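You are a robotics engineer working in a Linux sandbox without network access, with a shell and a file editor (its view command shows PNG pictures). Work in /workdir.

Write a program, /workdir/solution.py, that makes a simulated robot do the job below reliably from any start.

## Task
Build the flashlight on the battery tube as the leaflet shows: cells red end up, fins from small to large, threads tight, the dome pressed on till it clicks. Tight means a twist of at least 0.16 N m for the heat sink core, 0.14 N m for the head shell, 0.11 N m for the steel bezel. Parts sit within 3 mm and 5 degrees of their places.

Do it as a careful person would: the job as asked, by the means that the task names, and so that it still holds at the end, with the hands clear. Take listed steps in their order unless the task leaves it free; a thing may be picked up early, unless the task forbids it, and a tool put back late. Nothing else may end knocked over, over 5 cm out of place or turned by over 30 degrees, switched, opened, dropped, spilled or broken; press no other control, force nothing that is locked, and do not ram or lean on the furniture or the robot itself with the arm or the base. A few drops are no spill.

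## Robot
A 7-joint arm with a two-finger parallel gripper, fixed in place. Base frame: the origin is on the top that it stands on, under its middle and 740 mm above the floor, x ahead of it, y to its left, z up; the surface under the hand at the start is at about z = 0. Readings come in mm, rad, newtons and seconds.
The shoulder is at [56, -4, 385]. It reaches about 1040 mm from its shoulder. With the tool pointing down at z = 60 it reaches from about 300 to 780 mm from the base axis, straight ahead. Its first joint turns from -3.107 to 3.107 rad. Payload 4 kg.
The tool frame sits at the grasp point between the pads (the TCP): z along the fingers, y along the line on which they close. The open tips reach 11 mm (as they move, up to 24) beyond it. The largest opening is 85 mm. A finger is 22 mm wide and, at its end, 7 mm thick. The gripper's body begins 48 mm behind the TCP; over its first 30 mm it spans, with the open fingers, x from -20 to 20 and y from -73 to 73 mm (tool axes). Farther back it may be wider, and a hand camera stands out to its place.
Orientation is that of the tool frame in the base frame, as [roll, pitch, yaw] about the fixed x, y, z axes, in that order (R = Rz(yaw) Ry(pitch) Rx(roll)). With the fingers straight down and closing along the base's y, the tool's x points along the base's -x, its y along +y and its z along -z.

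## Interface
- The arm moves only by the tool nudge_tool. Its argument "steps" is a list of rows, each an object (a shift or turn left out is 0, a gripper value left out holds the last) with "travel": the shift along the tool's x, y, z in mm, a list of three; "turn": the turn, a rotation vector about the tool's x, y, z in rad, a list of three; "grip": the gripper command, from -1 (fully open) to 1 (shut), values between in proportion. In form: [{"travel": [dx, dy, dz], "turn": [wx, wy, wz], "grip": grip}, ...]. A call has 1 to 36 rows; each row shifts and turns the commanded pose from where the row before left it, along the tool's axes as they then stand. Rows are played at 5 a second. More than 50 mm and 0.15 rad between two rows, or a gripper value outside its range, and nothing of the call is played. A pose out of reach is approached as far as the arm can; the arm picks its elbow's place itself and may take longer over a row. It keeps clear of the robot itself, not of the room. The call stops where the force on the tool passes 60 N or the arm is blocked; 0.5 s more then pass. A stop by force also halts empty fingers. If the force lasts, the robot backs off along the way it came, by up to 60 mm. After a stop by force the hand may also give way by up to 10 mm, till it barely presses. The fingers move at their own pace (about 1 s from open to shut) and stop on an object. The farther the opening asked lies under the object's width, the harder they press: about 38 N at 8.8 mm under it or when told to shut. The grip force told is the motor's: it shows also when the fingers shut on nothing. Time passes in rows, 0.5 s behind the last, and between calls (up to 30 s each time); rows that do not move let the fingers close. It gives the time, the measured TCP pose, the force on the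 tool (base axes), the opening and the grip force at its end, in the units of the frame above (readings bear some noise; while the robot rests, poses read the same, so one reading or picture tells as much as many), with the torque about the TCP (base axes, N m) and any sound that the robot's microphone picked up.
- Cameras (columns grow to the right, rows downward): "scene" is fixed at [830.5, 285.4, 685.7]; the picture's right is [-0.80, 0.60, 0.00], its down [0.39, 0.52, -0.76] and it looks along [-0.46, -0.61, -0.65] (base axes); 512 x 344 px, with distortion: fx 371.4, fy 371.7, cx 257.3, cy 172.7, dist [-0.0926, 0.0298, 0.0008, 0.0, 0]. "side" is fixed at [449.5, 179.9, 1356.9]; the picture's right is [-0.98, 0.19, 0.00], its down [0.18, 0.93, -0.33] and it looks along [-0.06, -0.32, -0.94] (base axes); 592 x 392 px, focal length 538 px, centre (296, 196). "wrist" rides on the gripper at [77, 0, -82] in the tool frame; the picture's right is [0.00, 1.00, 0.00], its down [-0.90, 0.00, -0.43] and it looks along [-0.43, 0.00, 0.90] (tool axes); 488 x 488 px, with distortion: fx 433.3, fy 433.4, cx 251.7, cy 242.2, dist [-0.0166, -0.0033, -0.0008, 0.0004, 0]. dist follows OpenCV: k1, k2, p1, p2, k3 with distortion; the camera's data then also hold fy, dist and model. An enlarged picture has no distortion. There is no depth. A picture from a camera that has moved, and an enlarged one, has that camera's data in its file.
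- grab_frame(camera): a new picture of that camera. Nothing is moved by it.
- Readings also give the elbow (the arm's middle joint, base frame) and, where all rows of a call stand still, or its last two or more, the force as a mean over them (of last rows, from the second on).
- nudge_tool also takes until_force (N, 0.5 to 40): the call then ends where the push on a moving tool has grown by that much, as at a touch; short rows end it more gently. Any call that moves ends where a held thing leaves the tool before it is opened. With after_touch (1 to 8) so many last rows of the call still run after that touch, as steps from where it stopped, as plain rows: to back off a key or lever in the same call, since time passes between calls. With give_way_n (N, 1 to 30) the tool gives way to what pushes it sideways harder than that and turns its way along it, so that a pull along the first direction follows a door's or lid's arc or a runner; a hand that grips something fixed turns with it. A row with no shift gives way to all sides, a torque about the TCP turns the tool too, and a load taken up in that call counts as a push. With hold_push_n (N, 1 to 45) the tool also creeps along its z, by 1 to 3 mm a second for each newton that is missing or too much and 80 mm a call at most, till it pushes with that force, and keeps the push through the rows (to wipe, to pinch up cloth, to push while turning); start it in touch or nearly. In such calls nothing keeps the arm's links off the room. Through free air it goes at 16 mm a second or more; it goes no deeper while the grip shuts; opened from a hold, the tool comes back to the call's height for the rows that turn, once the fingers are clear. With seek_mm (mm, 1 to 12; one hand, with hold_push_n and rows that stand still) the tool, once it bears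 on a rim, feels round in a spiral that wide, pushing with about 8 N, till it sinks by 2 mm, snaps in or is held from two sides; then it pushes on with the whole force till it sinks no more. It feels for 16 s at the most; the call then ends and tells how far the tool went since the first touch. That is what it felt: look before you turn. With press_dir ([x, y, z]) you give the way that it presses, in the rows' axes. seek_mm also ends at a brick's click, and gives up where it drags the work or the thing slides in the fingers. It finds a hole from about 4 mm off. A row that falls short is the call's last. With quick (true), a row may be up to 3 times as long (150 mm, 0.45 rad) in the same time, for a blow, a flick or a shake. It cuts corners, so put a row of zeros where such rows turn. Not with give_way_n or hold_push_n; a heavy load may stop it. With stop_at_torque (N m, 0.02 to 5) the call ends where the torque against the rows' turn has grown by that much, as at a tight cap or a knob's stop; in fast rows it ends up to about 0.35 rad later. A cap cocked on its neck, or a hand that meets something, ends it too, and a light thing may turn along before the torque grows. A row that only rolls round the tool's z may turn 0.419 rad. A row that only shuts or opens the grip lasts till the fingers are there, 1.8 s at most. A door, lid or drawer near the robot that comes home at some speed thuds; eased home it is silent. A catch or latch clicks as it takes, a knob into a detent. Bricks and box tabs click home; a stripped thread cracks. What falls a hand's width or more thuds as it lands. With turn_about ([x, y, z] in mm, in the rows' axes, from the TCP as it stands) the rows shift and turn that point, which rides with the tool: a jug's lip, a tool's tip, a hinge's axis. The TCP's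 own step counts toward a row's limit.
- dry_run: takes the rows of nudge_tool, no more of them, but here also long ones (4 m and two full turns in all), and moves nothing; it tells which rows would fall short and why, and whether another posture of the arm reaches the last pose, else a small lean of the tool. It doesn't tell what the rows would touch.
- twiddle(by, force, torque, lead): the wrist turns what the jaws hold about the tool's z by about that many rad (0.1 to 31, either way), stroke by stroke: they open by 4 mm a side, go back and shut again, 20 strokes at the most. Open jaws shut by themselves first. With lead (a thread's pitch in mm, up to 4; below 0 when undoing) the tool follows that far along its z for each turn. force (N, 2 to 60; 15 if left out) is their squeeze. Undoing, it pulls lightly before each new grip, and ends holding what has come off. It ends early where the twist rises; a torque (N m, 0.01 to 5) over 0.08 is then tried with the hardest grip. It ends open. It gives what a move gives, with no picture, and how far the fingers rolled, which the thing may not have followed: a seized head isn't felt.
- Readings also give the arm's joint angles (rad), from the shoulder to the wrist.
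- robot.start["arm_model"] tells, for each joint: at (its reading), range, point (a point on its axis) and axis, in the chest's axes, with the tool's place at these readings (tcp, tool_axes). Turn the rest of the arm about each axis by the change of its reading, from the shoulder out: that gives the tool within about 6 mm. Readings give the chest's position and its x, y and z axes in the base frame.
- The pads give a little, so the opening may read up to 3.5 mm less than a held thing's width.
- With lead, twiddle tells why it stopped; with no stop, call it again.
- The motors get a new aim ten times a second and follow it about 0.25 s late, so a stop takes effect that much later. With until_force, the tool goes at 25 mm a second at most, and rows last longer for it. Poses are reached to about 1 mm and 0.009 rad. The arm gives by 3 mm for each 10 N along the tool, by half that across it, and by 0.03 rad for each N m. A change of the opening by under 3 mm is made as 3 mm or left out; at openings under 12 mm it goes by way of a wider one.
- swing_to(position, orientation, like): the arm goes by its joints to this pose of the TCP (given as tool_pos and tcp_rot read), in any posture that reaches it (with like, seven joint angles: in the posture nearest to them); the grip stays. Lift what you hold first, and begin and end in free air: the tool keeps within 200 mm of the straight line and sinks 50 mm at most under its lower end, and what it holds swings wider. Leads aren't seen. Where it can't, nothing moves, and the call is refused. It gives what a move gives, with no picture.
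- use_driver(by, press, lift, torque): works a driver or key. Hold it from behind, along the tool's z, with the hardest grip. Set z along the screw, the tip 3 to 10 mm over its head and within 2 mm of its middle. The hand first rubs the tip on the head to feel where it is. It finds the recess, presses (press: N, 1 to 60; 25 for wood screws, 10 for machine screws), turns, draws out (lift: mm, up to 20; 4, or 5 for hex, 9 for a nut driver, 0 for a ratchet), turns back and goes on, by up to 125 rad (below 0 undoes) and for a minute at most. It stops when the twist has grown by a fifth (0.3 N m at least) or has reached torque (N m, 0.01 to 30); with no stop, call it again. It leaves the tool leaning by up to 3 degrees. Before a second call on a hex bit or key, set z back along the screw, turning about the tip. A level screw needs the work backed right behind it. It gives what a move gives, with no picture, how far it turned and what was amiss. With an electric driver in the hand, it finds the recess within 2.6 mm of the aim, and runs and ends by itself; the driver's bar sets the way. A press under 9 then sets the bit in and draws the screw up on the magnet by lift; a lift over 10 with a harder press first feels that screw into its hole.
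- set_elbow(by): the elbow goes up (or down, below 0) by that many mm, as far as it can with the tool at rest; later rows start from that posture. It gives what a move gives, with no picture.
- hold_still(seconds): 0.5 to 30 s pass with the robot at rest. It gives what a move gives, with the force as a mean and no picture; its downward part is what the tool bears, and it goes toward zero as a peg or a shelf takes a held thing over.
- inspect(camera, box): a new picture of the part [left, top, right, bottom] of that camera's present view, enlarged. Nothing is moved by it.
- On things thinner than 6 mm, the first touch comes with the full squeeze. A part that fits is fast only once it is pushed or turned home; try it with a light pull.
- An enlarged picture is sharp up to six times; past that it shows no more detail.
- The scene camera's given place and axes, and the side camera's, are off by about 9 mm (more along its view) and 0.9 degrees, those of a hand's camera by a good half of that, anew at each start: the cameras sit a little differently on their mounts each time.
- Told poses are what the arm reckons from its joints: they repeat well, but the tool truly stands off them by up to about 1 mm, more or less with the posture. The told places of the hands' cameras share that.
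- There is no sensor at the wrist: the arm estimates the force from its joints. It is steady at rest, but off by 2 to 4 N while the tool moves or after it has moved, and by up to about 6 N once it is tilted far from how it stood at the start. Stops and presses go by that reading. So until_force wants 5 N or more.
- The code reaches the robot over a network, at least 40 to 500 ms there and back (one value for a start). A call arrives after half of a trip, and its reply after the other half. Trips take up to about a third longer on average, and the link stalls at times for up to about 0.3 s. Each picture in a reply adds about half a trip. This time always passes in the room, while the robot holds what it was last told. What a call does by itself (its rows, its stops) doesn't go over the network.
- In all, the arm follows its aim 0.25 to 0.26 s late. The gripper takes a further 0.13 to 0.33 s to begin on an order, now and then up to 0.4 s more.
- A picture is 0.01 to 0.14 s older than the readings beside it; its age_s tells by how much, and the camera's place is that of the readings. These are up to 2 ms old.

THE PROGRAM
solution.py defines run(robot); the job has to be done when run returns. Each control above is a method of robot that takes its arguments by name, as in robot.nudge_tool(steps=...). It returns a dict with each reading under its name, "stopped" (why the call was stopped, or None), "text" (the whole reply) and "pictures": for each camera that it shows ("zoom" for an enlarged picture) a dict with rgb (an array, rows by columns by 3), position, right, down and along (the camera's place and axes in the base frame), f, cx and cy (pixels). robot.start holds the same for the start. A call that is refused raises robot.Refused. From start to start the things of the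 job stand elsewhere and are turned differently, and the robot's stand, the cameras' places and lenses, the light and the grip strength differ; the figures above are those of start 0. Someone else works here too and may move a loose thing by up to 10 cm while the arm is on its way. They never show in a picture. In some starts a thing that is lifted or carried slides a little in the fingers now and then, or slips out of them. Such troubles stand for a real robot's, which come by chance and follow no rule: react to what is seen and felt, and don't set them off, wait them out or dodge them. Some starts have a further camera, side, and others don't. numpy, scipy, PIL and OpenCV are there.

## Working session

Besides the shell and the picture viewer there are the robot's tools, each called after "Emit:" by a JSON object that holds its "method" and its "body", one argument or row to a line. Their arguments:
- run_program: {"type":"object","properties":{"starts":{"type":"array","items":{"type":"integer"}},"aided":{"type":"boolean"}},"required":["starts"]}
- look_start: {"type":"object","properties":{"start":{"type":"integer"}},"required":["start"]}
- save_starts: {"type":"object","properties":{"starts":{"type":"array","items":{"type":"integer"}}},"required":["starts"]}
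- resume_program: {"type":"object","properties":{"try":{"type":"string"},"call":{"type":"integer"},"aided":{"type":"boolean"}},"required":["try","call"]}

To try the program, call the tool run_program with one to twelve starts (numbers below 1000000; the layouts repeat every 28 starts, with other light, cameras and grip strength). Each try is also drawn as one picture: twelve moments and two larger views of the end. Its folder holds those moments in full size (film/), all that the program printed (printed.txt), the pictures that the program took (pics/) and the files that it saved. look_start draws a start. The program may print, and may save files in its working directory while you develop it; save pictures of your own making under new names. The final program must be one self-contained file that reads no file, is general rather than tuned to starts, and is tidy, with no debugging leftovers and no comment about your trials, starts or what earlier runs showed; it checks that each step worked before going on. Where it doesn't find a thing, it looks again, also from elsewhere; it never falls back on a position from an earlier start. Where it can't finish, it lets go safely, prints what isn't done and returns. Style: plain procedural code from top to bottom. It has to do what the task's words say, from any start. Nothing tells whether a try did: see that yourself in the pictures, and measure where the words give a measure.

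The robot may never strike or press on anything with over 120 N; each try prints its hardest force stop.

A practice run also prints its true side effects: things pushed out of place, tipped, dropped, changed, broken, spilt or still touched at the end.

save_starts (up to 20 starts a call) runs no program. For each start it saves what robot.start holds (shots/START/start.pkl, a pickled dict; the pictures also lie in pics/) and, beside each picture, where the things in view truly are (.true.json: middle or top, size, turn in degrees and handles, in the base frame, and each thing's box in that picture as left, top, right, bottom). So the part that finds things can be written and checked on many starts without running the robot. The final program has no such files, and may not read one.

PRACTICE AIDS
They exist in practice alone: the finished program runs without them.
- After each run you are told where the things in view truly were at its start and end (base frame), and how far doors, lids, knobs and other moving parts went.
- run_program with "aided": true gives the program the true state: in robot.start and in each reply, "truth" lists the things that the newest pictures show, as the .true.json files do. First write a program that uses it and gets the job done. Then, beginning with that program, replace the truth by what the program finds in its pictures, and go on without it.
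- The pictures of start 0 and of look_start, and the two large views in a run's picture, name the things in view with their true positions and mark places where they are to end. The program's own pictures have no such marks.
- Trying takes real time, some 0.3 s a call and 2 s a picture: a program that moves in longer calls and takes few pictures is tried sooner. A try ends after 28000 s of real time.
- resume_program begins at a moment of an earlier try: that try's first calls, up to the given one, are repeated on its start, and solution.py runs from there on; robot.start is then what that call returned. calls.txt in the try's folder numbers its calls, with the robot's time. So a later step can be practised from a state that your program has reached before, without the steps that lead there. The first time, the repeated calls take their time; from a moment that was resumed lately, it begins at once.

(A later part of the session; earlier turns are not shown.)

```bash
cd /workdir && cat src/20_arm.py src/30_camera.py
```

```text
# ---------------------------------------------------------------- geometry

def unit(vector):
    return np.asarray(vector, float) / np.linalg.norm(vector)


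def turned(rotation_vector):
    return Rotation.from_rotvec(rotation_vector).as_matrix()


def about_y(angle):
    return turned([0, angle, 0])


def about_z(angle):
    return turned([0, 0, angle])


def angle_between(a, b):
    return float(np.arccos(np.clip(np.dot(a, b), -1, 1)))


def frame_of(axis):
    """The rotation that takes the vertical to this axis by the shortest way."""
    hinge = np.cross(UP, axis)
    if np.linalg.norm(hinge) < 1e-9:
        return np.eye(3) if axis[2] > 0 else DOWNWARD
    return turned(unit(hinge) * angle_between(UP, axis))


def tip_reach(opening):
    return float(np.interp(opening, *TIP_REACH))


def joints_for(pos, rot, margin=0.05):
    """Joint angles for a tool pose with the elbow straight up, or None if it is out of reach."""
    wrist = pos - HAND * rot[:, 2] - SHOULDER
    cosine = (wrist @ wrist - UPPER_ARM ** 2 - FOREARM ** 2) / (2 * UPPER_ARM * FOREARM)
    if cosine > 0.975:
        return None
    q1, q4 = np.arctan2(wrist[1], wrist[0]), np.arccos(max(cosine, -1))
    q2 = np.arctan2(np.hypot(*wrist[:2]), wrist[2]) - np.arctan2(FOREARM * np.sin(q4), UPPER_ARM + FOREARM * np.cos(q4))
    rest = (about_z(q1) @ about_y(q2 + q4)).T @ rot @ np.diag([-1, -1, 1])
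    side = 1 if rest[0, 2] >= 0 else -1
    q5 = -np.arctan2(side * rest[1, 2], side * rest[0, 2])
    q6 = side * np.arccos(np.clip(rest[2, 2], -1, 1))
    q7 = -np.arctan2(side * rest[2, 1], -side * rest[2, 0])
    joints = np.array([q1, q2, 0, q4, q5, q6, q7])
    return joints if np.all(joints > JOINT_LOW + margin) and np.all(joints < JOINT_HIGH - margin) else None


def pose_for(joints):
    upper = about_z(joints[0]) @ about_y(joints[1])
    fore = upper @ about_z(-joints[2]) @ about_y(joints[3])
    rot = fore @ about_z(-joints[4]) @ about_y(joints[5]) @ about_z(-joints[6]) @ np.diag([-1, -1, 1])
    return SHOULDER + UPPER_ARM * upper[:, 2] + FOREARM * fore[:, 2] + HAND * rot[:, 2], rot


# ---------------------------------------------------------------- moving the arm

def heed(job, reply):
    """Take over the readings of a reply."""
    job.pos = np.array(reply["tool_pos"])
    job.rot = Rotation.from_euler("xyz", reply["tcp_rot"]).as_matrix()
    job.joints = np.array(reply["joint angles"])
    job.opening = reply["gripper_width"]
    job.heard += " ".join(line for line in reply["text"].splitlines() if line.startswith("heard"))
    return reply


def lose_aim(job):
    """After a stop the commanded pose is known only roughly, from where the tool stands."""
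    job.aim, job.aim_known = (job.pos, job.rot), False


def grip_value(opening):
    return float(np.clip(1 - 2 * opening / WIDE_OPEN, -1, 1))


def between(start, end, step=45.0, turn=0.14):
    """Poses on the straight way from start (left out) to end."""
    spin = Rotation.from_matrix(start[1].T @ end[1]).as_rotvec()
    count = int(max(1, np.ceil(np.linalg.norm(end[0] - start[0]) / step), np.ceil(np.linalg.norm(spin) / turn)))
    return [(start[0] + (end[0] - start[0]) * share, start[1] @ turned(spin * share))
            for share in np.arange(1, count + 1) / count]


def follow(job, poses, opening=None, **options):
    """Run through the poses, one row each, till the end or a stop."""
    for first in range(0, len(poses), 36):
        rows = []
        for pos, rot in poses[first:first + 36]:
            rows.append({"travel": (job.aim[1].T @ (pos - job.aim[0])).round(4).tolist(),
                         "turn": Rotation.from_matrix(job.aim[1].T @ rot).as_rotvec().round(6).tolist()})
            job.aim = (pos, rot)
        if opening is not None:
            rows[0]["grip"] = grip_value(opening)
        reply = heed(job, job.robot.nudge_tool(steps=rows, **options))
        if reply["stopped"] or np.linalg.norm(job.pos - job.aim[0]) > 15:
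            lose_aim(job)
            break
    return reply


def shift(job, offset, step=45.0, **options):
    return follow(job, between(job.aim, (job.aim[0] + offset, job.aim[1]), step), **options)


def set_jaws(job, opening):
    return heed(job, job.robot.nudge_tool(steps=[{"grip": grip_value(opening)}]))


def reset_posture(job, slack):
    """Bring the elbow up with the tool in place, which also makes the commanded pose known again."""
    pos, rot = job.aim
    joints = joints_for(pos, rot, 0)
    drift = 0 if joints is None else np.abs(joints - job.joints).max()
    if joints is None or drift < slack and (job.aim_known or slack > 0.3):
        return
    rise = max(60 * drift - headroom(job, joint_way(job.joints, joints)), 0)
    trace("posture", job.aim_known, job.joints - joints, round(rise)) if drift > 0.7 or rise else None
    if rise and (drift < 0.5 or joints_for(pos + rise * UP, rot, 0) is None or shift(job, rise * UP)["stopped"]):
        return
    try:
        reply = job.robot.swing_to(position=job.aim[0].tolist(), like=joints_for(*job.aim, 0).tolist(),
                                   orientation=Rotation.from_matrix(rot).as_euler("xyz").tolist())
        job.aim_known = True
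        if heed(job, reply)["stopped"]:
            lose_aim(job)
    except job.robot.Refused:
        heed(job, job.robot.set_elbow(by=300))
    sink(job, rise)


def joint_way(start, goal):
    count = int(np.abs(goal - start).max() / 0.03) + 2
    return [pose_for(start + (goal - start) * share) for share in np.linspace(0, 1, count)]


def plan_way(job, pos, rot):
    """The way over everything to a pose: the room under it, the rise before it, the fall after it, and its poses."""
    ends = [{lift: joints_for(p + lift * UP, r, 0) for lift in range(0, 331, 30)} for p, r in (job.aim, (pos, rot))]
    ends[0] = {lift: joints for lift, joints in ends[0].items() if joints is not None} or {0: job.joints}
    best = (-np.inf, 0, 0, [(pos, rot)])
    for rise, fall in sorted(((a, b) for a in ends[0] for b in ends[1] if ends[1][b] is not None), key=sum):
        way = joint_way(ends[0][rise], ends[1][fall])
        room = headroom(job, way[::2], best[0])
        if room > best[0]:
            best = (room, rise, fall, way)
        if room > 25:
            break
    return best


def as_rows(start, way):
    """Poses along a finely sampled way, one for each row."""
    poses = [start]
    for pose, following in zip(way, way[1:] + [None]):
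        if following is None or len(between(poses[-1], following)) > 1:
            poses += between(poses[-1], pose)
    return poses[1:]


def sink(job, depth):
    """Go straight down, feeling the way wherever there is little room."""
    close = np.clip(15 - headroom(job, [(job.aim[0] - depth * UP, job.aim[1])]), 0, depth)
    if depth > close and shift(job, (close - depth) * UP)["stopped"]:
        return
    if close:
        shift(job, -close * UP, 10, until_force=10)


def travel(job, pos, rot, opening=None):
    """Go to a pose over everything that is in the way: up, across and down.

    The arm lets its elbow sink as the hand turns, so the way is taken in short legs.
    """
    if joints_for(pos, rot, 0) is None:
        return False
    if opening is not None and abs(opening - job.opening) > 3:
        set_jaws(job, opening)
    room, rise, fall, way = plan_way(job, pos, rot)
    if room < min(-60, headroom(job, [job.aim]) - 5):
        trace("no way", round(room), pos)
        return False
    if rise and shift(job, rise * UP)["stopped"]:
        return False
    reset_posture(job, 0.7)
    poses, care = as_rows(job.aim, way), {"until_force": 15} if room < 0 else {}
    for leg in np.array_split(np.arange(len(poses)), 1 + len(poses) // 11):
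        if follow(job, [poses[index] for index in leg], **care)["stopped"] or np.linalg.norm(job.pos - poses[leg[-1]][0]) > 15:
            trace("fell short", round(room), job.pos, poses[leg[-1]][0], job.joints, joints_for(*poses[leg[-1]], 0))
            return False
        reset_posture(job, 0.4 if leg[-1] < len(poses) - 1 else 0.15)
    sink(job, fall)
    trace("tight way", round(room), job.pos - pos) if room < 0 or np.linalg.norm(job.pos - pos) > 4 else None
    return np.linalg.norm(job.pos - pos) < 8


# ---------------------------------------------------------------- pictures

def as_view(picture):
    """A picture as a pinhole view: eye, axes (right, down, along) and lens matrix."""
    lens = np.array([[picture["f"], 0, picture["cx"]], [0, picture.get("fy", picture["f"]), picture["cy"]], [0, 0, 1]])
    rgb = np.ascontiguousarray(picture["rgb"])
    if picture.get("dist") is not None:
        rgb = cv2.undistort(rgb, lens, np.array(picture["dist"], float))
    left, _, right = np.linalg.svd(np.stack([picture["right"], picture["down"], picture["along"]], 1))
    told = (np.array(picture["position"], float), left @ right)
    return SimpleNamespace(rgb=rgb, lens=lens, told=told, eye=told[0], axes=told[1], tool=None, maps={})


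def forget_maps(views):
    for view in views:
        view.maps.clear()


def remount(told, error):
    """A camera's true place and axes, from the told ones and the error of its mount."""
    return told[0] + told[1] @ error[:3], told[1] @ turned(error[3:6])


def project(view, points):
    local = (points - view.eye) @ view.axes @ view.lens.T
    return local[..., :2] / np.maximum(local[..., 2:], 1)


def ray_to_level(view, pixel, z):
    ray = view.axes @ np.linalg.solve(view.lens, [pixel[0], pixel[1], 1])
    return view.eye + ray * (z - view.eye[2]) / ray[2]


def sheet(centre, yaw, half_size, grain):
    """A level raster round a centre; its matrix takes (column, row, 1) to base x, y."""
    count = (2 * np.array(half_size) / grain).astype(int) + 1
    steps = about_z(yaw)[:2, :2] * grain
    return SimpleNamespace(size=tuple(count.tolist()), grain=grain,
                           matrix=np.column_stack([steps, centre[:2] - steps @ (count - 1) / 2]))


def on_sheet(raster, points):
    return (points[..., :2] - raster.matrix[:, 2]) @ raster.matrix[:, :2] / raster.grain ** 2


def off_sheet(raster, cells):
    return np.asarray(cells, float) @ raster.matrix[:, :2].T + raster.matrix[:, 2]


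def flatten(view, image, raster, z):
    """An image of this view, laid out on the raster at height z."""
    plane = np.vstack([raster.matrix, [0, 0, z]]) - np.outer(view.eye, [0, 0, 1])
    return cv2.warpPerspective(image, view.lens @ view.axes.T @ plane, raster.size,
                               flags=cv2.INTER_LINEAR | cv2.WARP_INVERSE_MAP)


def eye_offset(job):
    """The camera's told place lies off the told TCP by a steady shift in the base frame."""
    return np.median(job.eye_offsets, 0)


def look(job, point=None, span=None):
    """A wrist picture, enlarged to show span mm round the point if one is given."""
    size = job.camera.rgb.shape[0]
    middle, half = np.full(2, size / 2), size / 2 - 1
    if point is not None:
        eye, axes = remount((job.pos + job.rot @ CAMERA_PLACE, job.rot @ CAMERA_AXES), job.mount_error)
        local = job.camera.lens @ axes.T @ (point - eye)
        half = np.clip(span / 2 * job.camera.lens[0, 0] / local[2], size / 12, half)
        middle = np.clip(local[:2] / local[2], half, size - half)
    left, top, side = int(middle[0] - half), int(middle[1] - half), int(2 * half)
    view = as_view(job.robot.inspect(camera="wrist", box=[left, top, left + side, top + side])["pictures"]["zoom"])
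    rot = view.told[1] @ CAMERA_AXES.T
    job.eye_offsets.append(view.told[0] - rot @ CAMERA_PLACE - job.pos)
    view.eye, view.axes = remount(view.told, job.mount_error)
    view.eye = view.eye - eye_offset(job)
    view.tool = (view.told[0] - eye_offset(job) - rot @ CAMERA_PLACE, rot)
    view.opening, view.balance = job.opening, job.balance
    return view


def camera_pose(job, point, distance, rot):
    """The tool pose with this rotation whose camera looks at the point from that far."""
    return point - rot @ (CAMERA_PLACE + distance * CAMERA_AXES[:, 2]), rot


def clear_of_base(job, pos, rot):
    return all(np.linalg.norm((p - SHOULDER)[:2]) > 185 for p in (pos, pos + rot @ CAMERA_PLACE))


def viewpoints(job, point, distance):
    """Poses that look at the point, the steepest and nearest first."""
    straight_down = DOWNWARD @ about_y(-np.arcsin(CAMERA_AXES[0, 2]))
    for slant in (0, 0.17, 0.32, 0.47, 0.62, 0.8):
        choices = []
        for bearing in np.arange(0, 6.28, np.pi / 6) if slant else [0]:
            for spin in np.arange(0, 6.28, np.pi / 6):
                pose = camera_pose(job, point, distance, about_z(bearing) @ about_y(slant) @ about_z(spin) @ straight_down)
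                joints = joints_for(*pose, 0.12)
                if joints is not None and clear_of_base(job, *pose) and headroom(job, [pose]) > 20:
                    choices.append((np.abs(joints - job.joints).sum() + 0.5 * abs(joints[6]), pose))
        yield from (pose for _, pose in sorted(choices, key=lambda choice: choice[0])[:2])


def fly_over(job, point, distance):
    """Bring the camera that far from the point, as straight above it as can be."""
    return any(travel(job, *pose, WIDE_OPEN) for pose in viewpoints(job, point, distance))
```

```bash
cd /workdir && cat src/40_fit.py src/45_room.py
```

```text
# ---------------------------------------------------------------- measuring a part in pictures

def make_shape(outline, clear):
    """Sample points of a solid of revolution: on its edges, on its painted faces, and its section."""
    corners = np.array([corner[:2] for corner in outline], float)
    shape = SimpleNamespace(radius=corners[:, 0].max(), height=corners[:, 1].max(), corners=corners, flanks=[], paints=[])
    shape.section = np.zeros((int(shape.height * 5) + 8, int(shape.radius * 5) + 5), np.uint8)
    cv2.fillPoly(shape.section, [(corners * 5 + [0, 3]).round().astype(np.int32)], int(not clear))
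    shape.section = cv2.erode(shape.section, np.ones((3, 3)))
    sides = np.roll(corners, -1, 0) - corners
    normals = sides[:, ::-1] * [1, -1] / np.linalg.norm(sides, axis=1, keepdims=True)
    edges, faces = [], [np.zeros((0, 3))]
    for index, (r, h, paint) in enumerate(outline):
        if r > 0:
            edges += [(*point, *normals[index - 1], *normals[index], "~" not in paint) for point in ring(r, h, int(24 + 2 * r))]
        length = np.linalg.norm(sides[index])
        rungs = corners[index] + np.outer((np.arange(int(length / 2) + 1) + 0.5) / (int(length / 2) + 1), sides[index])
        if normals[index, 0] > 0.3 and length > 1.9:
            shape.flanks += [(*rung, *normals[index]) for rung in rungs]
        for rung in rungs[len(rungs) // 4 % 2::2] if paint.strip("~") else []:
            faces.append(ring(*rung, int(6 + rung[0] * min(length, 4) / 4)))
            shape.paints += [paint.strip("~")] * len(faces[-1])
    shape.edges, shape.faces = np.array(edges), np.vstack(faces)
    shape.flanks, shape.paints = np.array(shape.flanks), np.array(shape.paints, str)
    return shape


def ring(r, h, count):
    angles = np.arange(count) * 2 * np.pi / count + h
    return np.stack([r * np.cos(angles), r * np.sin(angles), np.full(count, float(h))], 1)


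SHAPES = {name: make_shape(outline, "lens" in name) for name, outline in OUTLINES.items()}


def hull_points(shape, pose):
    local = np.vstack([ring(r, h, 12) for r, h in shape.corners])
    return pose[0] + local @ frame_of(pose[1]).T


def hidden_by(shape, pose, points, eye):
    """Which points this solid hides from the eye."""
    frame = frame_of(pose[1])
    local, eye = ((points - pose[0]) @ frame).astype(np.float32), (eye - pose[0]) @ frame
    rays = (eye - local) / np.linalg.norm(eye - local, axis=1, keepdims=True)
    near = np.maximum(np.linalg.norm(local - [0, 0, shape.height / 2], axis=1) - np.hypot(shape.radius, shape.height / 2), 0)
    steps = near[:, None] + np.arange(0.7, np.hypot(2 * shape.radius, shape.height), 0.8)
    x, y, z = (local[:, i, None] + steps * rays[:, i, None] for i in range(3))
    return cv2.remap(shape.section, (np.hypot(x, y) * 5).astype(np.float32), (z * 5 + 3).astype(np.float32), cv2.INTER_NEAREST).any(1)


def finger_mask(view):
    if "fingers" not in view.maps:
        mask = view.maps["fingers"] = np.zeros(view.rgb.shape[:2], np.uint8)
        half, tip = view.opening / 2, tip_reach(view.opening)
        for side in (1, -1):
            corners = np.array([(x * a, side * (half + y), tip + z) for a in (1, -1) for x, y, z in
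                                ((13, -1.5, 2), (13, 9, 2), (13, 16, -9), (16, -1.5, -45), (20, 36, -55))])
            pixels = project(view, view.tool[0] + corners @ view.tool[1].T)
            cv2.fillConvexPoly(mask, cv2.convexHull(pixels.round().astype(np.int32)), 1)
    return view.maps["fingers"]


def in_sight(view, points, solids):
    """Which points lie in the picture, hidden neither by the fingers nor by the solids."""
    pixels = project(view, points)
    seen = ((pixels > 3) & (pixels < view.rgb.shape[0] - 4)).all(1)
    if view.tool:
        column, row = np.clip(pixels, 0, view.rgb.shape[0] - 1).astype(int).T
        seen &= (finger_mask(view)[row, column] == 0) | (np.abs((points - view.tool[0]) @ view.tool[1][:, 1]) < view.opening / 2 - 1)
    for shape, pose in solids:
        if seen.any():
            seen[seen] = ~hidden_by(shape, pose, points[seen], view.eye)
    return seen


def contour(view, shape, pose, solids):
    """The visible edge and silhouette points of a part, with their tangents."""
    frame = frame_of(pose[1])
    eye = (view.eye - pose[0]) @ frame
    corners, normals, sharp = shape.edges[:, :3], shape.edges[:, 3:7], shape.edges[:, 7] > 0
    outward = corners * [1, 1, 0] / np.hypot(*corners.T[:2])[:, None]
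    facing = normals[:, ::2] * ((eye - corners) * outward).sum(1)[:, None] + normals[:, 1::2] * (eye - corners)[:, 2:]
    shows = (facing.max(1) > 0) & (sharp | (facing.min(1) < 0))
    points, tangents = [corners[shows]], [np.cross(UP, outward[shows])]
    r, h, normal_r, normal_h = shape.flanks.T
    cosine = (normal_r * r - normal_h * (eye[2] - h)) / (normal_r * np.hypot(*eye[:2]) + 1e-9)
    for side in (1, -1):
        angle = np.arctan2(eye[1], eye[0]) + side * np.arccos(np.clip(cosine, -1, 1))
        points.append(np.stack([r * np.cos(angle), r * np.sin(angle), h], 1)[np.abs(cosine) < 1])
        tangents.append(np.stack([-normal_h * np.cos(angle), -normal_h * np.sin(angle), normal_r], 1)[np.abs(cosine) < 1])
    points, tangents = pose[0] + np.vstack(points) @ frame.T, np.vstack(tangents) @ frame.T
    seen = in_sight(view, points, [(shape, pose), *solids])
    return points[seen], tangents[seen]


def colours(view):
    """The three colour values that PAINTS speaks of, as three images."""
    if "colours" not in view.maps:
        red, green, blue = np.moveaxis(np.log(cv2.GaussianBlur(view.rgb.astype(np.float32), (0, 0), 0.7) + 6), -1, 0)
        values = np.float32([red - green - view.balance[0], blue - green - view.balance[1], (red + green + blue) / 3])
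        samples = values[:, ::4, ::4].reshape(3, -1).T
        bench = np.concatenate([samples[((samples > PAINTS[name][0]) & (samples < PAINTS[name][1]))[:, :2].all(1), 2] + darker
                                for name, darker in (("wood", 0), ("mat", 0.28))])
        values[2] -= np.percentile(bench, 65) if len(bench) > 700 else np.log(175)
        view.maps["colours"] = values
    return view.maps["colours"]


def paint_map(view, paint, window=np.s_[:, :]):
    """How well each pixel in the window matches a paint, from 0 to 1."""
    inside = [np.minimum(values[window] - low, high - values[window]) / softness
              for values, low, high, softness in zip(colours(view), *PAINTS[paint], (0.08, 0.08, 0.25))]
    return np.clip(np.min(inside, 0) + 0.5, 0, 1)


def edge_field(rgb):
    """Thin edges as vectors at twice the angle of their normal, at most 1 long."""
    smooth = cv2.GaussianBlur(np.sqrt(rgb.astype(np.float32) + 4), (0, 0), 1.0)
    gx, gy = cv2.Sobel(smooth, -1, 1, 0), cv2.Sobel(smooth, -1, 0, 1)
    field = np.dstack([(gx * gx - gy * gy).sum(-1), 2 * (gx * gy).sum(-1)])
    power = np.hypot(field[..., 0], field[..., 1]) + 1e-9
    angle = np.arctan2(field[..., 1], field[..., 0]) / 2
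    y, x = np.indices(power.shape, np.float32)
    ridge = np.ones(power.shape, bool)
    for side in (1, -1):
        ridge &= power >= cv2.remap(power, x + side * np.cos(angle), y + side * np.sin(angle), cv2.INTER_LINEAR)
    strength = np.sqrt(power)
    noise = max(np.percentile(strength, 35), 0.12)
    return field * (ridge * np.clip((strength / noise - 2) / 4, 0, 1) / power)[..., None].astype(np.float32)


def edge_map(view, blur, window=np.s_[:, :]):
    if "edges" not in view.maps:
        view.maps["edges"] = edge_field(view.rgb)
    return cv2.GaussianBlur(view.maps["edges"][window], (0, 0), blur) * np.float32(2.4 * blur)


def pixels_per_mm(view, point):
    return view.lens[0, 0] / max((point - view.eye) @ view.axes[:, 2], 1)


def pixel_motion(view, points, pivot, moves):
    """The pixels of points and how each of the six moves (a shift and a turn about the pivot) displaces them."""
    pixels = project(view, points)
    shifted = points[None] + 0.01 * (moves[:, None, :3] + np.cross(moves[:, None, 3:], points - pivot))
    return pixels.astype(np.float32), ((project(view, shifted) - pixels) * 100).astype(np.float32)


def probes_for(view, shape, pose, solids, pivot, moves, blur_mm):
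    """The edge and paint probes of one view, and what its edges tell about the six moves."""
    blur = max(blur_mm * pixels_per_mm(view, pivot), 0.8)
    points, tangents = contour(view, shape, pose, solids)
    if len(points) < 12:
        return [], np.zeros((6, 6))
    pixels, motion = pixel_motion(view, points, pivot, moves)
    corner = np.float32(np.maximum(pixels.min(0) - 9 * blur - 5, 0).round())
    (left, top), (right, bottom) = corner.astype(int), (pixels.max(0) + 9 * blur + 5).astype(int)
    window = np.s_[top:bottom, left:right]
    along = project(view, points + 0.01 * tangents) - project(view, points)
    normal = np.arctan2(along[:, 1], along[:, 0]) + np.pi / 2
    probes = [(edge_map(view, blur, window), pixels - corner, motion, np.float32([np.cos(2 * normal), np.sin(2 * normal)]).T)]
    across = (motion * np.stack([np.cos(normal), np.sin(normal)], 1)).sum(-1) / blur
    faces = pose[0] + shape.faces @ frame_of(pose[1]).T
    seen = in_sight(view, faces, [(shape, pose), *solids])
    for paint in sorted(set(shape.paints[seen])):
        pixels, motion = pixel_motion(view, faces[seen & (shape.paints == paint)], pivot, moves)
        image = cv2.GaussianBlur(paint_map(view, paint, window), (0, 0), blur if blur_mm > 0.5 else 0.3)
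        probes.append((image, pixels - corner, motion, None))
    return probes, across @ across.T / len(points)


def rate(probes, trials):
    """For each trial move the mean match of the edges and of the paint."""
    sums, counts = np.zeros((2, len(trials))), np.zeros((2, 1))
    for image, pixels, motion, normals in probes:
        spots = pixels + (trials.astype(np.float32) @ motion.reshape(6, -1)).reshape(len(trials), -1, 2)
        values = cv2.remap(image, spots, None, cv2.INTER_LINEAR)
        if normals is not None:
            x, y = values[..., 0], values[..., 1]
            values = np.tanh(1.5 * np.maximum(2 * (x * normals[:, 0] + y * normals[:, 1]) - np.sqrt(x * x + y * y), 0))
        sums[int(normals is None)] += values.sum(1)
        counts[int(normals is None)] += len(pixels)
    return np.where(counts > 0, sums / np.maximum(counts, 1), sums[0] / max(counts[0, 0], 1))


def fit_pose(shape, pose, views, spread, frame=np.eye(3), solids=(), finest=0.2):
    """Fit a part to the pictures from a pose that is good to about spread (three shifts and turns in frame).

    Gives the pose and how well its edges and its paint match, each from 0 to 1.
    """
    random = np.random.default_rng(0)
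    spread, drift = np.array(spread, float), np.zeros(6)
    blur_mm = max(0.6 * max(np.median(spread[:3]), np.median(spread[3:]) * shape.radius / 2), 2 * finest)
    first = True
    while True:
        pivot = pose[0] + pose[1] * shape.height * 0.7
        moves = np.kron(np.eye(2), frame.T) * spread[:, None]
        moves[:, 3:] -= np.outer(moves[:, 3:] @ pose[1], pose[1])
        looks = [probes_for(view, shape, pose, solids, pivot, moves, blur_mm) for view in views]
        probes = [probe for found, _ in looks for probe in found]
        if not probes:
            return SimpleNamespace(pose=pose, edges=0.0, paint=0.0)
        whiten = np.linalg.cholesky(np.linalg.inv(sum(known for _, known in looks) / len(looks) * 2 + np.eye(6)))
        best = np.zeros(6)
        for count, size in ((120, 2.0), (40, 1.0), (30, 0.6), (30, 0.3)) if first else ((30, 1.0), (30, 0.6), (30, 0.35), (30, 0.2)):
            noise = random.standard_normal((count, 6)) @ whiten.T * size
            trials = best + np.vstack([noise, -noise])
            edges, paint = rate(probes, trials)
            merit = edges + min(0.5, blur_mm ** 2) * paint - 0.004 * ((drift + trials) ** 2).sum(1)
            best = trials[np.argsort(-merit)[:3 if count > 50 else 10]].mean(0)
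        drift, first = drift + best, False
        step = best @ moves
        pose = (pivot + step[:3] + turned(step[3:]) @ (pose[0] - pivot), turned(step[3:]) @ pose[1])
        if blur_mm <= finest:
            edges, paint = rate(probes, best[None])[:, 0]
            return SimpleNamespace(pose=pose, edges=edges, paint=paint)
        blur_mm = max(blur_mm / 1.7, finest)


# ---------------------------------------------------------------- keeping clear of things

def box_points(x, y, z, pitch):
    """Points on the faces of a box and of its mirror image across the plane y = 0."""
    ticks = [np.linspace(low, high, int((high - low) / pitch) + 2) for low, high in (x, y, z)]
    points = np.stack(np.meshgrid(*ticks), -1).reshape(-1, 3)
    points = points[(np.isclose(points, points.min(0)) | np.isclose(points, points.max(0))).any(1)]
    return np.vstack([points, points * [1, -1, 1]])


def finger_points(opening, pitch=4):
    half, tip = opening / 2, tip_reach(opening)
    return np.vstack([box_points((-11, 11), (half, half + 7), (tip - 10, tip), pitch),
                      box_points((-11, 11), (half, half + 14), (tip - 42, tip - 10), 2 * pitch)])


def hand_points(opening):
    half, tip = opening / 2, tip_reach(opening)
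    return np.vstack([box_points((-16, 16), (half, half + 32), (tip - 62, tip - 42), 14),
                      box_points((-20, 20), (0, 73), (-100, -48), 16),
                      box_points((65, 102), (0, 15), (-105, -64), 16),
                      box_points((35, 80), (0, 48), (-170, -105), 25),
                      box_points((-55, 45), (0, 45), (-355, -85), 30)])


def height_over(job, heights, points):
    """How far each point is above a height map of the bench."""
    cells = np.clip(on_sheet(job.ground, points).round().astype(int), 0, np.array(job.ground.size) - 1)
    return points[..., 2] - heights[cells[..., 1], cells[..., 0]]


def headroom(job, poses, floor=-np.inf):
    """The least room under the hand and what it holds in these poses; gives up once it is under floor."""
    points = np.vstack([finger_points(job.opening, 12), hand_points(job.opening)])
    if job.held:
        points = np.vstack([points, hull_points(job.held.shape, job.held.in_hand)])
    least = np.inf
    for pos, rot in poses:
        least = min(least, height_over(job, job.skyline, pos + points @ rot.T).min())
        if least < floor:
            break
    return least


def map_bench(job, views):
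    """Height maps of the bench: floor has the mats, the plate and the leaflet, clutter all that stands out, bulk its large areas."""
    def votes(images, z):
        hits = sum(flatten(view, image * (1 - finger_mask(view)), job.ground, z) for view, image in zip(views, images))
        return hits, sum(flatten(view, np.float32(1 - finger_mask(view)), job.ground, z) for view in views)

    mats = [paint_map(view, "mat") for view in views]
    hits, seen = votes(mats, MAT_TOP)
    mask = cv2.morphologyEx(np.uint8(hits > 0.5 * seen + 0.1), cv2.MORPH_OPEN, np.ones((3, 3)))
    job.floor = np.zeros(mask.shape, np.float32)
    for rim in cv2.findContours(mask, cv2.RETR_EXTERNAL, cv2.CHAIN_APPROX_SIMPLE)[0]:
        if cv2.contourArea(rim) * job.ground.grain ** 2 > 15000:
            cv2.fillConvexPoly(job.floor, cv2.boxPoints(cv2.minAreaRect(rim)).round().astype(np.int32), MAT_TOP)
    raise_to(job, job.floor, job.tube + SCREWS * [1.19, 1.21, 1] @ about_z(job.plate_yaw).T)
    raise_to(job, job.floor, job.tube + ring(39, 24, 24))

    hits, seen = votes([np.maximum(mat, paint_map(view, "wood")) ** 3 for view, mat in zip(views, mats)], 4)
    covered = cv2.morphologyEx(np.uint8(hits <= 0.5 * seen), cv2.MORPH_CLOSE, np.ones((3, 3)))
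    job.bulk = cv2.morphologyEx(covered, cv2.MORPH_OPEN, np.ones((60, 60))) * 999.0
    job.clutter = cv2.morphologyEx(covered, cv2.MORPH_OPEN, np.ones((4, 4))) * np.float32(22)
    back = job.ground.size[1] // 2 - 30
    leaning = np.cumsum(job.bulk[back::-1] > 0, 0) * LEAFLET_SLOPE * job.ground.grain
    job.floor[back::-1] = np.maximum(job.floor[back::-1], np.minimum(leaning, 320))
    raise_to(job, job.clutter, job.tube + ring(70, 0, 16), erase=True)


def raise_to(job, heights, points, margin=0, erase=False):
    """Raise a height map to the top of these points all over their outline; or clear it there."""
    outline = cv2.convexHull(on_sheet(job.ground, points).round().astype(np.int32))
    mask = cv2.fillConvexPoly(np.zeros(heights.shape, np.uint8), outline, 1)
    if margin:
        cv2.polylines(mask, [outline], True, 1, int(2 * margin / job.ground.grain))
    heights[mask > 0] = 0 if erase else np.maximum(heights[mask > 0], points[:, 2].max())


def widened(job, heights, margin):
    size = 2 * int(margin / job.ground.grain) + 1
    return cv2.dilate(heights, cv2.getStructuringElement(cv2.MORPH_ELLIPSE, (size, size)))


def known_heights(job, without=None):
    """The floor with the walls, the emptied stands and all the known parts but one."""
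    heights = np.maximum(job.floor, job.walls)
    for points in job.stands:
        raise_to(job, heights, points)
    for item in job.loose + job.built:
        if item is not without and item is not job.held:
            raise_to(job, heights, hull_points(item.shape, item.pose))
    return heights


def update_skyline(job):
    heights = np.maximum(known_heights(job), np.maximum(job.clutter, 75 * (job.clutter > 0)))
    job.skyline = widened(job, heights, 16)
```

```bash
cd /workdir && cat src/50_bench.py src/52_find.py
```

```text
# ---------------------------------------------------------------- the bench and the tube

def find_mats(views):
    """Middle and heading of the work place: along the two blue mats, with its +y toward the robot."""
    raster = sheet(np.zeros(2), 0, (1100, 1100), 5)
    blue = np.zeros(raster.size[::-1], np.uint8)
    for view in views:
        r, g, b = np.moveaxis(view.rgb.astype(float) + 1, -1, 0)
        blue |= flatten(view, ((b > 1.3 * r) & (g > 1.2 * r) & (b > 60) & (b < 1.5 * g)).astype(np.uint8), raster, MAT_TOP)
    blue = cv2.morphologyEx(blue, cv2.MORPH_CLOSE, np.ones((5, 5)))
    boxes = [cv2.minAreaRect(rim) for rim in cv2.findContours(blue, cv2.RETR_EXTERNAL, cv2.CHAIN_APPROX_SIMPLE)[0]]
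    boxes = [box for box in boxes if 100 < min(box[1]) * raster.grain < 330]
    middles = [off_sheet(raster, box[0]) for box in sorted(boxes, key=lambda box: -min(box[1]))]
    for a, b in ((a, b) for i, a in enumerate(middles) for b in middles[:i]):
        if 300 < np.linalg.norm(a - b) < 560:
            along = b - a if a[0] * b[1] > a[1] * b[0] else a - b
            return np.append((a + b) / 2, 0), np.arctan2(along[1], along[0])
    return None


def find_work_place(job):
    """Find the mats with the fixed cameras, or else with a sweep of the wrist camera."""
    views = [as_view(job.robot.start["pictures"]["scene"])]
    place = find_mats(views)
    if place is None:
        heading = np.arctan2(job.pos[1], job.pos[0])
        spots = [about_z(heading + swing_by) @ [reach, 0, 0] for swing_by in (-0.8, -0.4, 0, 0.4, 0.8) for reach in (400, 650)]
        place = find_mats([look(job) for spot in spots if fly_over(job, spot, 560)])
    if place is None:
        raise RuntimeError("the work place was not found")
    lay_out(job, *place)


def lay_out(job, middle, heading):
    """Set the bench's frame, with the walls, the robot's base and a cautious guess at how high things stand."""
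    job.middle, job.heading = middle, heading
    job.ground = sheet(middle, heading, (720, 420), 2)
    along, forward = np.meshgrid(np.linspace(-720, 720, job.ground.size[0]), np.linspace(-420, 420, job.ground.size[1]))
    job.walls = np.float32(999 * ((forward < BACK_WALL) | (along < SIDE_WALL)))
    for points in (PEDESTAL, SHOULDER + ring(60, 60, 16), POST + ring(50, 999, 16)):
        raise_to(job, job.walls, points)
    job.skyline = np.maximum(np.clip((-80 - forward) * LEAFLET_SLOPE, 100, 300), job.walls)


def bench_point(job, along, forward, z=0.0):
    return job.middle + about_z(job.heading) @ [along, forward, z]


def find_screws(view, centre, yaws, reach):
    """The base plate near centre: its middle, its yaw and the pixels of the screws that show."""
    raster = sheet(centre, 0, (reach + 70, reach + 70), 0.4)
    grey = flatten(view, view.rgb.astype(np.float32).mean(-1), raster, SCREWS[0, 2])
    radii = np.hypot(*np.mgrid[-14:15, -14:15]) * raster.grain
    head = np.interp(radii, [0, 1.6, 2.2, 3.7, 4.2, 4.8], [0.1, 0.1, 1, 1, 0.55, 0.7]).astype(np.float32)
    match = np.pad(cv2.matchTemplate(grey, head, cv2.TM_CCOEFF_NORMED), 14)
    loose = np.maximum(cv2.dilate(match, np.ones((9, 9))), 0.3)
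    span, best = int(reach / raster.grain), (0, None, None)
    for yaw in yaws:
        cells = on_sheet(raster, centre + SCREWS @ about_z(yaw).T).round().astype(int)
        total = sum(loose[y - span:y + span + 1, x - span:x + span + 1] for x, y in cells)
        _, score, _, place = cv2.minMaxLoc(cv2.GaussianBlur(total, (0, 0), 1.5))
        best = max(best, (score, yaw, cells + place - span), key=lambda entry: entry[0])
    _, yaw, cells = best
    pixels = {}
    for index, (x, y) in enumerate(cells):
        _, score, _, place = cv2.minMaxLoc(match[y - 6:y + 7, x - 6:x + 7])
        x, y = x - 6 + place[0], y - 6 + place[1]
        if score > 0.6:
            fine = [(c - a) / (2 * (2 * b - a - c) + 1e-6) for a, b, c in (match[y, x - 1:x + 2], match[y - 1:y + 2, x])]
            pixels[index] = project(view, np.append(off_sheet(raster, np.add((x, y), np.clip(fine, -1, 1))), SCREWS[0, 2]))
    return np.append(off_sheet(raster, cells.mean(0)), 0), yaw, pixels


def find_plate(job):
    for along, forward in ((0, 58), (0, 20), (-70, 70), (70, 70), (0, 130), (0, -40)):
        spot = bench_point(job, along, forward)
        if fly_over(job, spot, 430):
            view = look(job, spot, 290)
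            centre, yaw, pixels = find_screws(view, spot, job.heading + np.arange(-1.57, 1.57, 0.03), 80)
            if len(pixels) == 4 or len(pixels) == 3 and forward != 58:
                return centre, yaw, view, pixels
    raise RuntimeError("the battery tube was not found")


def calibrate(job):
    """Find the tube and the error of the camera's mount together, from the plate's screws.

    The hand rolls at two heights over the tube and looks once from either side. The arm stands a little
    off its readings in each posture, so each has an offset of its own, counted from the lowest one.
    """
    centre, yaw, view, pixels = find_plate(job)
    sightings, offsets = [(4, view, pixels)], np.zeros(12)
    outward = about_z(np.arctan2(centre[1], centre[0] - SHOULDER[0]) + np.pi)
    stations = ([(1, (0, 0, 280), spin) for spin in (2.2, 0.75, -0.75, -2.2)]
                + [(0, (0, 0, 128), spin) for spin in (-2.2, -0.75, 0.75, 2.2)]
                + [(2, (0, 120, 260), 1.2), (3, (0, -120, 260), 0.6)])

    def misses(x):
        screws = SCREWS @ about_z(x[8]).T + [x[6], x[7], 0]
        errors = [x[:6] / [30, 30, 30, 0.1, 0.1, 0.1], x[9:] * 0.6]
        for posture, view, pixels in sightings:
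            view.eye, view.axes = remount(view.told, x)
            view.eye = view.eye + np.r_[0, 0, 0, x[9:]].reshape(-1, 3)[posture] - shared
            errors += [project(view, screws[index]) - pixel for index, pixel in pixels.items()]
        return np.concatenate(errors)

    for twist in (0, 0.4, -0.4):
        for posture, place, spin in stations:
            if travel(job, centre + outward @ place, outward @ about_z(spin + twist) @ DOWNWARD):
                view = look(job, centre + 10 * UP, 165)
                pixels = find_screws(view, centre, yaw + np.arange(-0.045, 0.05, 0.015), 16)[2]
                if len(pixels) >= 2:
                    sightings.append((posture, view, pixels))
        shared = eye_offset(job)
        fit = least_squares(misses, np.r_[job.mount_error, centre[:2], yaw, offsets], x_scale="jac", loss="soft_l1")
        fit = least_squares(misses, fit.x, x_scale="jac", loss="cauchy", f_scale=0.6)
        job.mount_error, centre, yaw, offsets = fit.x[:6], np.append(fit.x[6:8], 0), fit.x[8], fit.x[9:]
        trace("calibrate", fit.x, len(sightings), len(fit.fun), np.median(np.abs(fit.fun[18:])), np.abs(fit.fun[18:]).max())
        if len(sightings) >= 8 and np.median(np.abs(fit.fun[18:])) < 0.8:
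            job.tube, job.plate_yaw = centre, yaw
            return
    raise RuntimeError("the camera could not be calibrated on the base plate")


def find_pockets(job):
    """The middles of the three cell pockets, from the gold pads at the bottom of the tube."""
    floor = job.tube + POCKET_FLOOR * UP
    for distance in (300, 360, 420):
        if fly_over(job, floor, distance):
            view = look(job, floor, 70)
            pads = np.concatenate([ring(r, 0, 120) for r in (9, 11.5, 14)])
            column, row = np.clip(project(view, floor + pads).round().astype(int), 0, len(view.rgb) - 1).T
            gold = np.clip(view.rgb[row, column] @ np.array([1, 0, -1]) - 20, 0, 30) / 30
            wave = np.mean(gold * np.exp(3j * np.arctan2(pads[:, 1], pads[:, 0])))
            trace("pockets", abs(wave), np.angle(wave) / 3, job.plate_yaw)
            if abs(wave) > 0.1:
                return [floor + about_z((np.angle(wave) + 2 * np.pi * k) / 3) @ [POCKET_RADIUS, 0, 0] for k in range(3)]
    raise RuntimeError("the cell pockets were not seen")


def colour_cast(views):
    """How the camera tints the wood of the bench."""
    red, green, blue = np.log(np.concatenate([view.rgb[:300:4, ::4].reshape(-1, 3) for view in views]) + 6.0).T
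    chroma = np.stack([red - green, blue - green], 1)[green > 4.6]
    return np.median(chroma[chroma[:, 0] - chroma[:, 1] > 0.17], 0) - np.mean(PAINTS["wood"], 0)[:2]


def survey_spots(job):
    """The middles of overlapping pictures of the whole work place."""
    steps = range(-360, 361, 180)
    return [bench_point(job, along, 170) for along in steps] + [bench_point(job, -along, -70) for along in steps]


def survey(job, spots, distance):
    return [look(job) for spot in spots if fly_over(job, spot, distance)]


# ---------------------------------------------------------------- finding the parts

def overhead(view, size=520):
    """The picture as if the camera had looked straight down, at 0.8 pixels to the mm on the bench."""
    if "overhead" not in view.maps:
        axes, focal = np.diag([1.0, -1.0, -1.0]), 0.8 * view.eye[2]
        middle = 0.8 * (ray_to_level(view, np.array(view.rgb.shape[:2]) * [0.5, 0.45], 0) - view.eye) @ axes
        lens = np.array([[focal, 0, size / 2 - middle[0]], [0, focal, size / 2 - middle[1]], [0, 0, 1]])
        warp = view.lens @ view.axes.T @ axes @ np.linalg.inv(lens)
        flags = cv2.INTER_LINEAR | cv2.WARP_INVERSE_MAP
        view.maps["overhead"] = SimpleNamespace(
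            rgb=cv2.warpPerspective(view.rgb, warp, (size, size), flags=flags, borderMode=cv2.BORDER_REFLECT),
            valid=cv2.warpPerspective(1 - finger_mask(view), warp, (size, size), flags=flags),
            eye=view.eye, axes=axes, lens=lens, balance=view.balance, maps={})
    return view.maps["overhead"]


def lowest_point(shape, pose):
    return pose[0][2] + (np.maximum(shape.corners[:, 1], 0) * pose[1][2] - shape.corners[:, 0] * np.hypot(*pose[1][:2])).min()


def middle_of(shape, pose):
    return pose[0] + pose[1] * shape.height / 2


def resting(shape, axis, level):
    """The pose of a part that has this axis, its middle over the origin and its lowest point at this level."""
    origin = -axis * shape.height / 2
    return origin + UP * (level - lowest_point(shape, (origin, axis))), axis


def settled(item, pose, views, finest):
    """A nearly upright pose made to stand exactly on the bench, a mat or the part's stand, if the pictures agree."""
    best = fit_pose(item.shape, pose, views, [1, 1, 0, 0, 0, 0], finest=finest)
    bar = 0.85 * best.edges
    for level in {0, MAT_TOP, STANDS.get(item.name, 0)}:
        if pose[1][2] > 0.98 and -5 < pose[0][2] - level < 3.5:
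            fit = fit_pose(item.shape, (middle_of(item.shape, pose) * [1, 1, 0] + level * UP, UP), views, [2, 2, 0, 0, 0, 0], finest=finest)
            if fit.edges > bar:
                best, bar = fit, fit.edges
    return best.pose


def likely_places(shape, poses, view, count):
    """The best matches in one picture for a part that rests as in one of these poses: (merit, pose)."""
    flat, half = overhead(view), 46
    step, band = (1, 5) if abs(poses[0][1][2]) > 0.7 else (2, 30)
    field = edge_map(flat, 1.1 * step)
    layers = {paint: cv2.GaussianBlur(paint_map(flat, paint), (0, 0), step) for paint in set(shape.paints)}
    layers = {name: (image * flat.valid)[::step, ::step] for name, image in dict(layers, x=field[..., 0], y=field[..., 1]).items()}
    probe = SimpleNamespace(rgb=np.zeros((2 * half + 1,) * 2), eye=view.eye * UP, axes=flat.axes, lens=flat.lens.copy(), tool=None)
    probe.lens[:2, 2] = half

    def matched(layer, places, weights):
        kernel = np.zeros((2 * half // step + 1,) * 2, np.float32)
        np.add.at(kernel, tuple((project(probe, places) / step).round().astype(int).T[::-1]), weights)
        return cv2.filter2D(layers[layer], -1, kernel, borderType=cv2.BORDER_CONSTANT)

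    for pose in poses:
        points, tangents = contour(probe, shape, pose, ())
        faces = pose[0] + shape.faces @ frame_of(pose[1]).T
        level = np.percentile(points[:, 2], 60, method="nearest")
        near = np.abs(points[:, 2] - level) < band
        seen = in_sight(probe, faces, [(shape, pose)]) & (np.abs(faces[:, 2] - level) < 2 * band)
        normal = 2 * np.arctan2(tangents[near, 0], tangents[near, 1])
        merit = (matched("x", points[near], np.cos(normal)) + matched("y", points[near], np.sin(normal))) / near.sum()
        paints = sorted(set(shape.paints[seen]))
        for paint in paints:
            chosen = seen & (shape.paints == paint)
            merit += matched(paint, faces[chosen], 0.6 / chosen.sum() / len(paints))
        rows, columns = np.nonzero((merit == cv2.dilate(merit, np.ones((15 // step,) * 2))) & (merit > 0.25))
        for i in np.argsort(-merit[rows, columns])[:count]:
            spot = ray_to_level(flat, (columns[i] * step, rows[i] * step), level)
            yield merit[rows[i], columns[i]], (pose[0] + spot * [1, 1, 0], pose[1])


def views_of(views, point, count=4):
    """The pictures that show a point best."""
    showing = [view for view in views if in_sight(view, point + ring(10, 0, 4), ()).all()]
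    return sorted(showing, key=lambda view: np.linalg.norm(view.eye - point))[:count]


def bare_around(view, shape, pose):
    """How much of a narrow band round the part shows the bare bench or a mat."""
    outline = cv2.convexHull(project(view, hull_points(shape, pose)).astype(np.float32))[:, 0]
    spokes = outline - outline.mean(0)
    band = outline + spokes / np.linalg.norm(spokes, axis=1, keepdims=True) * 4 * pixels_per_mm(view, pose[0])
    window = tuple(np.clip(band, 0, len(view.rgb) - 1).round().astype(int).T[::-1])
    return np.maximum(paint_map(view, "wood", window), paint_map(view, "mat", window)).mean()


def resting_axes(shape, lowest=-1.0):
    """The axes in which a part can rest, in one group for each face of its hull."""
    hull = cv2.convexHull(np.float32(np.vstack([shape.corners, shape.corners * [-1, 1]])), clockwise=False)[:, 0]
    slopes = [0.0]
    for side in sorted(np.roll(hull, -1, 0) - hull, key=lambda side: -np.linalg.norm(side)):
        slope = abs(np.arctan2(side[1], side[0]))
        if np.linalg.norm(side) > 3.5 and np.cos(slope) >= lowest and min(abs(slope - other) for other in slopes) > 0.4:
            slopes.append(slope)
    return [[about_z(heading) @ about_y(slope) @ UP for heading in np.arange(16) * np.pi / 8] if np.sin(slope) > 0.3
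            else [UP * np.sign(np.cos(slope))] for slope in slopes]


def fallen_axes(name):
    return resting_axes(SHAPES[name], -0.2 if name in REVERSIBLE else -1)


def candidates(job, name, shape, poses, views, count, allowed):
    """Fitted guesses for a kind of part that rests as in one of these poses, with their merits."""
    guesses = [guess for view in views for guess in likely_places(shape, poses, view, 2 * count)]
    tried, found = [], []
    for _, pose in sorted(guesses, key=lambda guess: -guess[0]):
        middle = middle_of(shape, pose)
        if any(np.linalg.norm(middle - other) < 12 and axis @ pose[1] > 0.7 for other, axis in tried) or not allowed(shape, pose):
            continue
        showing = views_of(views, middle)
        if not showing:
            continue
        tried.append((middle, pose[1]))
        rise, lean = (5, 0.15) if len(showing) > 1 else (1.5, 0.03)
        fit = fit_pose(shape, pose, showing, [3, 3, rise, lean, lean, 0.15], finest=0.9)
        in_holder = name == "cell" and pose[1][2] > 0.7
        bare = 0.6 if in_holder else np.mean([bare_around(view, shape, fit.pose) for view in showing])
        astray = min(abs(lowest_point(shape, fit.pose) - level) for level in (2, STANDS.get(name, 2)))
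        merit = fit.edges * min(0.15 + fit.paint, 0.8) * min(0.2 + bare, 0.9) * np.interp(astray, [7, 25], [1, 0.4])
        found.append(new_item(name, shape, fit.pose, showing, merit))
        if len(tried) >= count:
            break
    return found


def new_item(name, shape, pose, views=(), merit=1.0):
    return SimpleNamespace(name=name, shape=shape, pose=pose, views=list(views), merit=merit, misses=[])


def take_stock(job, views):
    """Find the parts in the pictures and list them; the most telling kinds come first."""
    def allowed(shape, pose):
        return height_over(job, job.bulk, middle_of(shape, pose)) >= 0 and not crowded(shape, pose, job.loose + job.built)

    wanted = list(ORDER)
    for group in SEARCH_ORDER:
        found = []
        for name in group:
            shape = SHAPES["lens on stand" if name == "lens" else name]
            for axes in resting_axes(shape, -0.5)[:2 if name in ("cell", "core") else 1]:
                poses = [resting(shape, axis, STANDS.get(name, 3)) for axis in axes]
                found += candidates(job, name, shape, poses, views, ORDER.count(name) + 4 + len(axes) // 4, allowed)
        for item in sorted(found, key=lambda item: -item.merit):
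            if item.name in wanted and item.merit > 0.11 and not crowded(item.shape, item.pose, job.loose):
                wanted.remove(item.name)
                item.pose = settled(item, item.pose, item.views, 0.9)
                job.loose.append(item)
                raise_to(job, job.clutter, hull_points(item.shape, item.pose), 8, erase=True)
    forget_maps(views)


def crowded(shape, pose, others):
    """Whether a part in this pose would run into one of the others."""
    spine = pose[0] + np.outer([0.2, 0.5, 0.8], pose[1] * shape.height)
    for other in others:
        line = other.pose[0] + np.outer([0.2, 0.5, 0.8], other.pose[1] * other.shape.height)
        if np.linalg.norm((spine[:, None] - line)[..., :2], axis=-1).min() < 0.55 * (shape.radius + other.shape.radius):
            return True
    return False


def strays(job, name, views):
    """Guesses, best first, for a part that may lie anyhow; the known things and the emptied stands are left out."""
    def allowed(shape, pose):
        middle = middle_of(shape, pose)
        taken = [middle_of(item.shape, item.pose) for item in job.loose]
        if shape is SHAPES["lens"]:
            taken += [points.mean(0) for points in job.stands]
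        return (height_over(job, job.floor, middle) > -25 and not stack_near(job, middle, 28)
                and all(np.linalg.norm((middle - other)[:2]) > 12 for other in taken))

    kinds = [(SHAPES[name], axes, 5) for axes in fallen_axes(name)]
    if name in STANDS:
        kinds.append((SHAPES["lens on stand" if name == "lens" else name], [UP], STANDS[name]))
    found = [item for shape, axes, level in kinds
             for item in candidates(job, name, shape, [resting(shape, axis, level) for axis in axes], views, 6 + len(axes) // 4, allowed)]
    forget_maps(views)
    return sorted(found, key=lambda item: -item.merit)


def recognised(name, fit):
    return fit.edges > 0.48 and fit.paint > LEAST_PAINT.get(name, 0.3)


def stack_near(job, place, reach):
    """The built parts as solids, if they stand within reach of a place."""
    return [(item.shape, item.pose) for item in job.built] if np.linalg.norm((place - job.tube)[:2]) < reach else []


def examine(job, item):
    """Find out from two sides how a part lies; False if it is not there."""
    shape, middle = item.shape, middle_of(item.shape, item.pose)
    views = [look(job, middle, 2 * np.hypot(shape.radius, shape.height / 2) + 45)
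             for along in (-55, 55) if fly_over(job, middle + about_z(job.heading) @ [along, 0, 0], 250)]
    floor, solids = -height_over(job, job.floor, middle * [1, 1, 0]), stack_near(job, middle, 100)

    def merit(fit):
        return fit.edges + fit.paint / 2 - 0.012 * min(abs(lowest_point(shape, fit.pose) - floor), 8) * (shape is SHAPES[item.name])

    axes = [item.pose[1], -item.pose[1]] + [axis for axes in fallen_axes(item.name) for axis in axes]
    fits = [fit_pose(shape, (middle - axis * shape.height / 2, axis), views, [5, 5, 5, 0.25, 0.25, 0.25], finest=1.0) for axis in axes]
    fit = max((fit_pose(shape, fit.pose, views, [2, 2, 2, 0.1, 0.1, 0.1], solids=solids, finest=0.3)
               for fit in sorted(fits, key=merit)[-6:]), key=merit)
    origin, axis = fit.pose
    if item.name in REVERSIBLE and axis[2] < 0:
        origin, axis = origin + axis * shape.height, -axis
    trace("examine", item.name, round(item.merit, 2), middle.round(), "->", middle_of(shape, fit.pose).round(), axis, round(fit.edges, 2), round(fit.paint, 2))
    item.pose, item.views = settled(item, (origin, axis), views, 0.3) if axis[2] > 0.98 else (origin, axis), views
    forget_maps(views)
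    return recognised(item.name, fit)


def search(job, name, near):
    """Find a part that is not where it was: round that place, then all over the bench, then at its rims and under the robot's base."""
    trace("search", name, near)
    rims = [bench_point(job, *spot) for spot in ((-520, -180), (-520, 60), (0, 330), (270, 330), (560, 170), (560, -70))]
    rounds = [(survey_spots(job), 470, 0.08), ([np.array([x, y, 0]) for x, y in ((110, 60), (110, -40), (100, -120), (0, -130))], 280, 0.1),
              (rims, 450, 0.1), ([spot + about_z(job.heading) @ [90, 60, 0] for spot in survey_spots(job)], 400, 0.05)]
    if near is not None:
        rounds.insert(0, ([near * [1, 1, 0] + about_z(job.heading) @ [along, 0, 0] for along in (-50, 50)], 430, 0.17))
    refuted = []
    for spots, distance, bar in rounds:
        items = [item for item in strays(job, name, survey(job, spots, distance)) if item.merit > bar]
        if len(refuted) == 0 and near is not None and stack_near(job, near, 100):
            top = max(item.pose[0][2] + item.shape.height for item in job.built)
            items.insert(len([item for item in items if item.merit > 0.25]), new_item(name, SHAPES[name], (job.tube + top * UP, UP)))
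        allowance = len(refuted) + 4
        for item in items:
            middle = middle_of(item.shape, item.pose)
            if len(refuted) < allowance and all(np.linalg.norm(middle - other) > 15 for other in refuted):
                if examine(job, item):
                    job.loose.append(item)
                    update_skyline(job)
                    return
                refuted.append(middle)
    raise RuntimeError(f"the {name} was not found")
```

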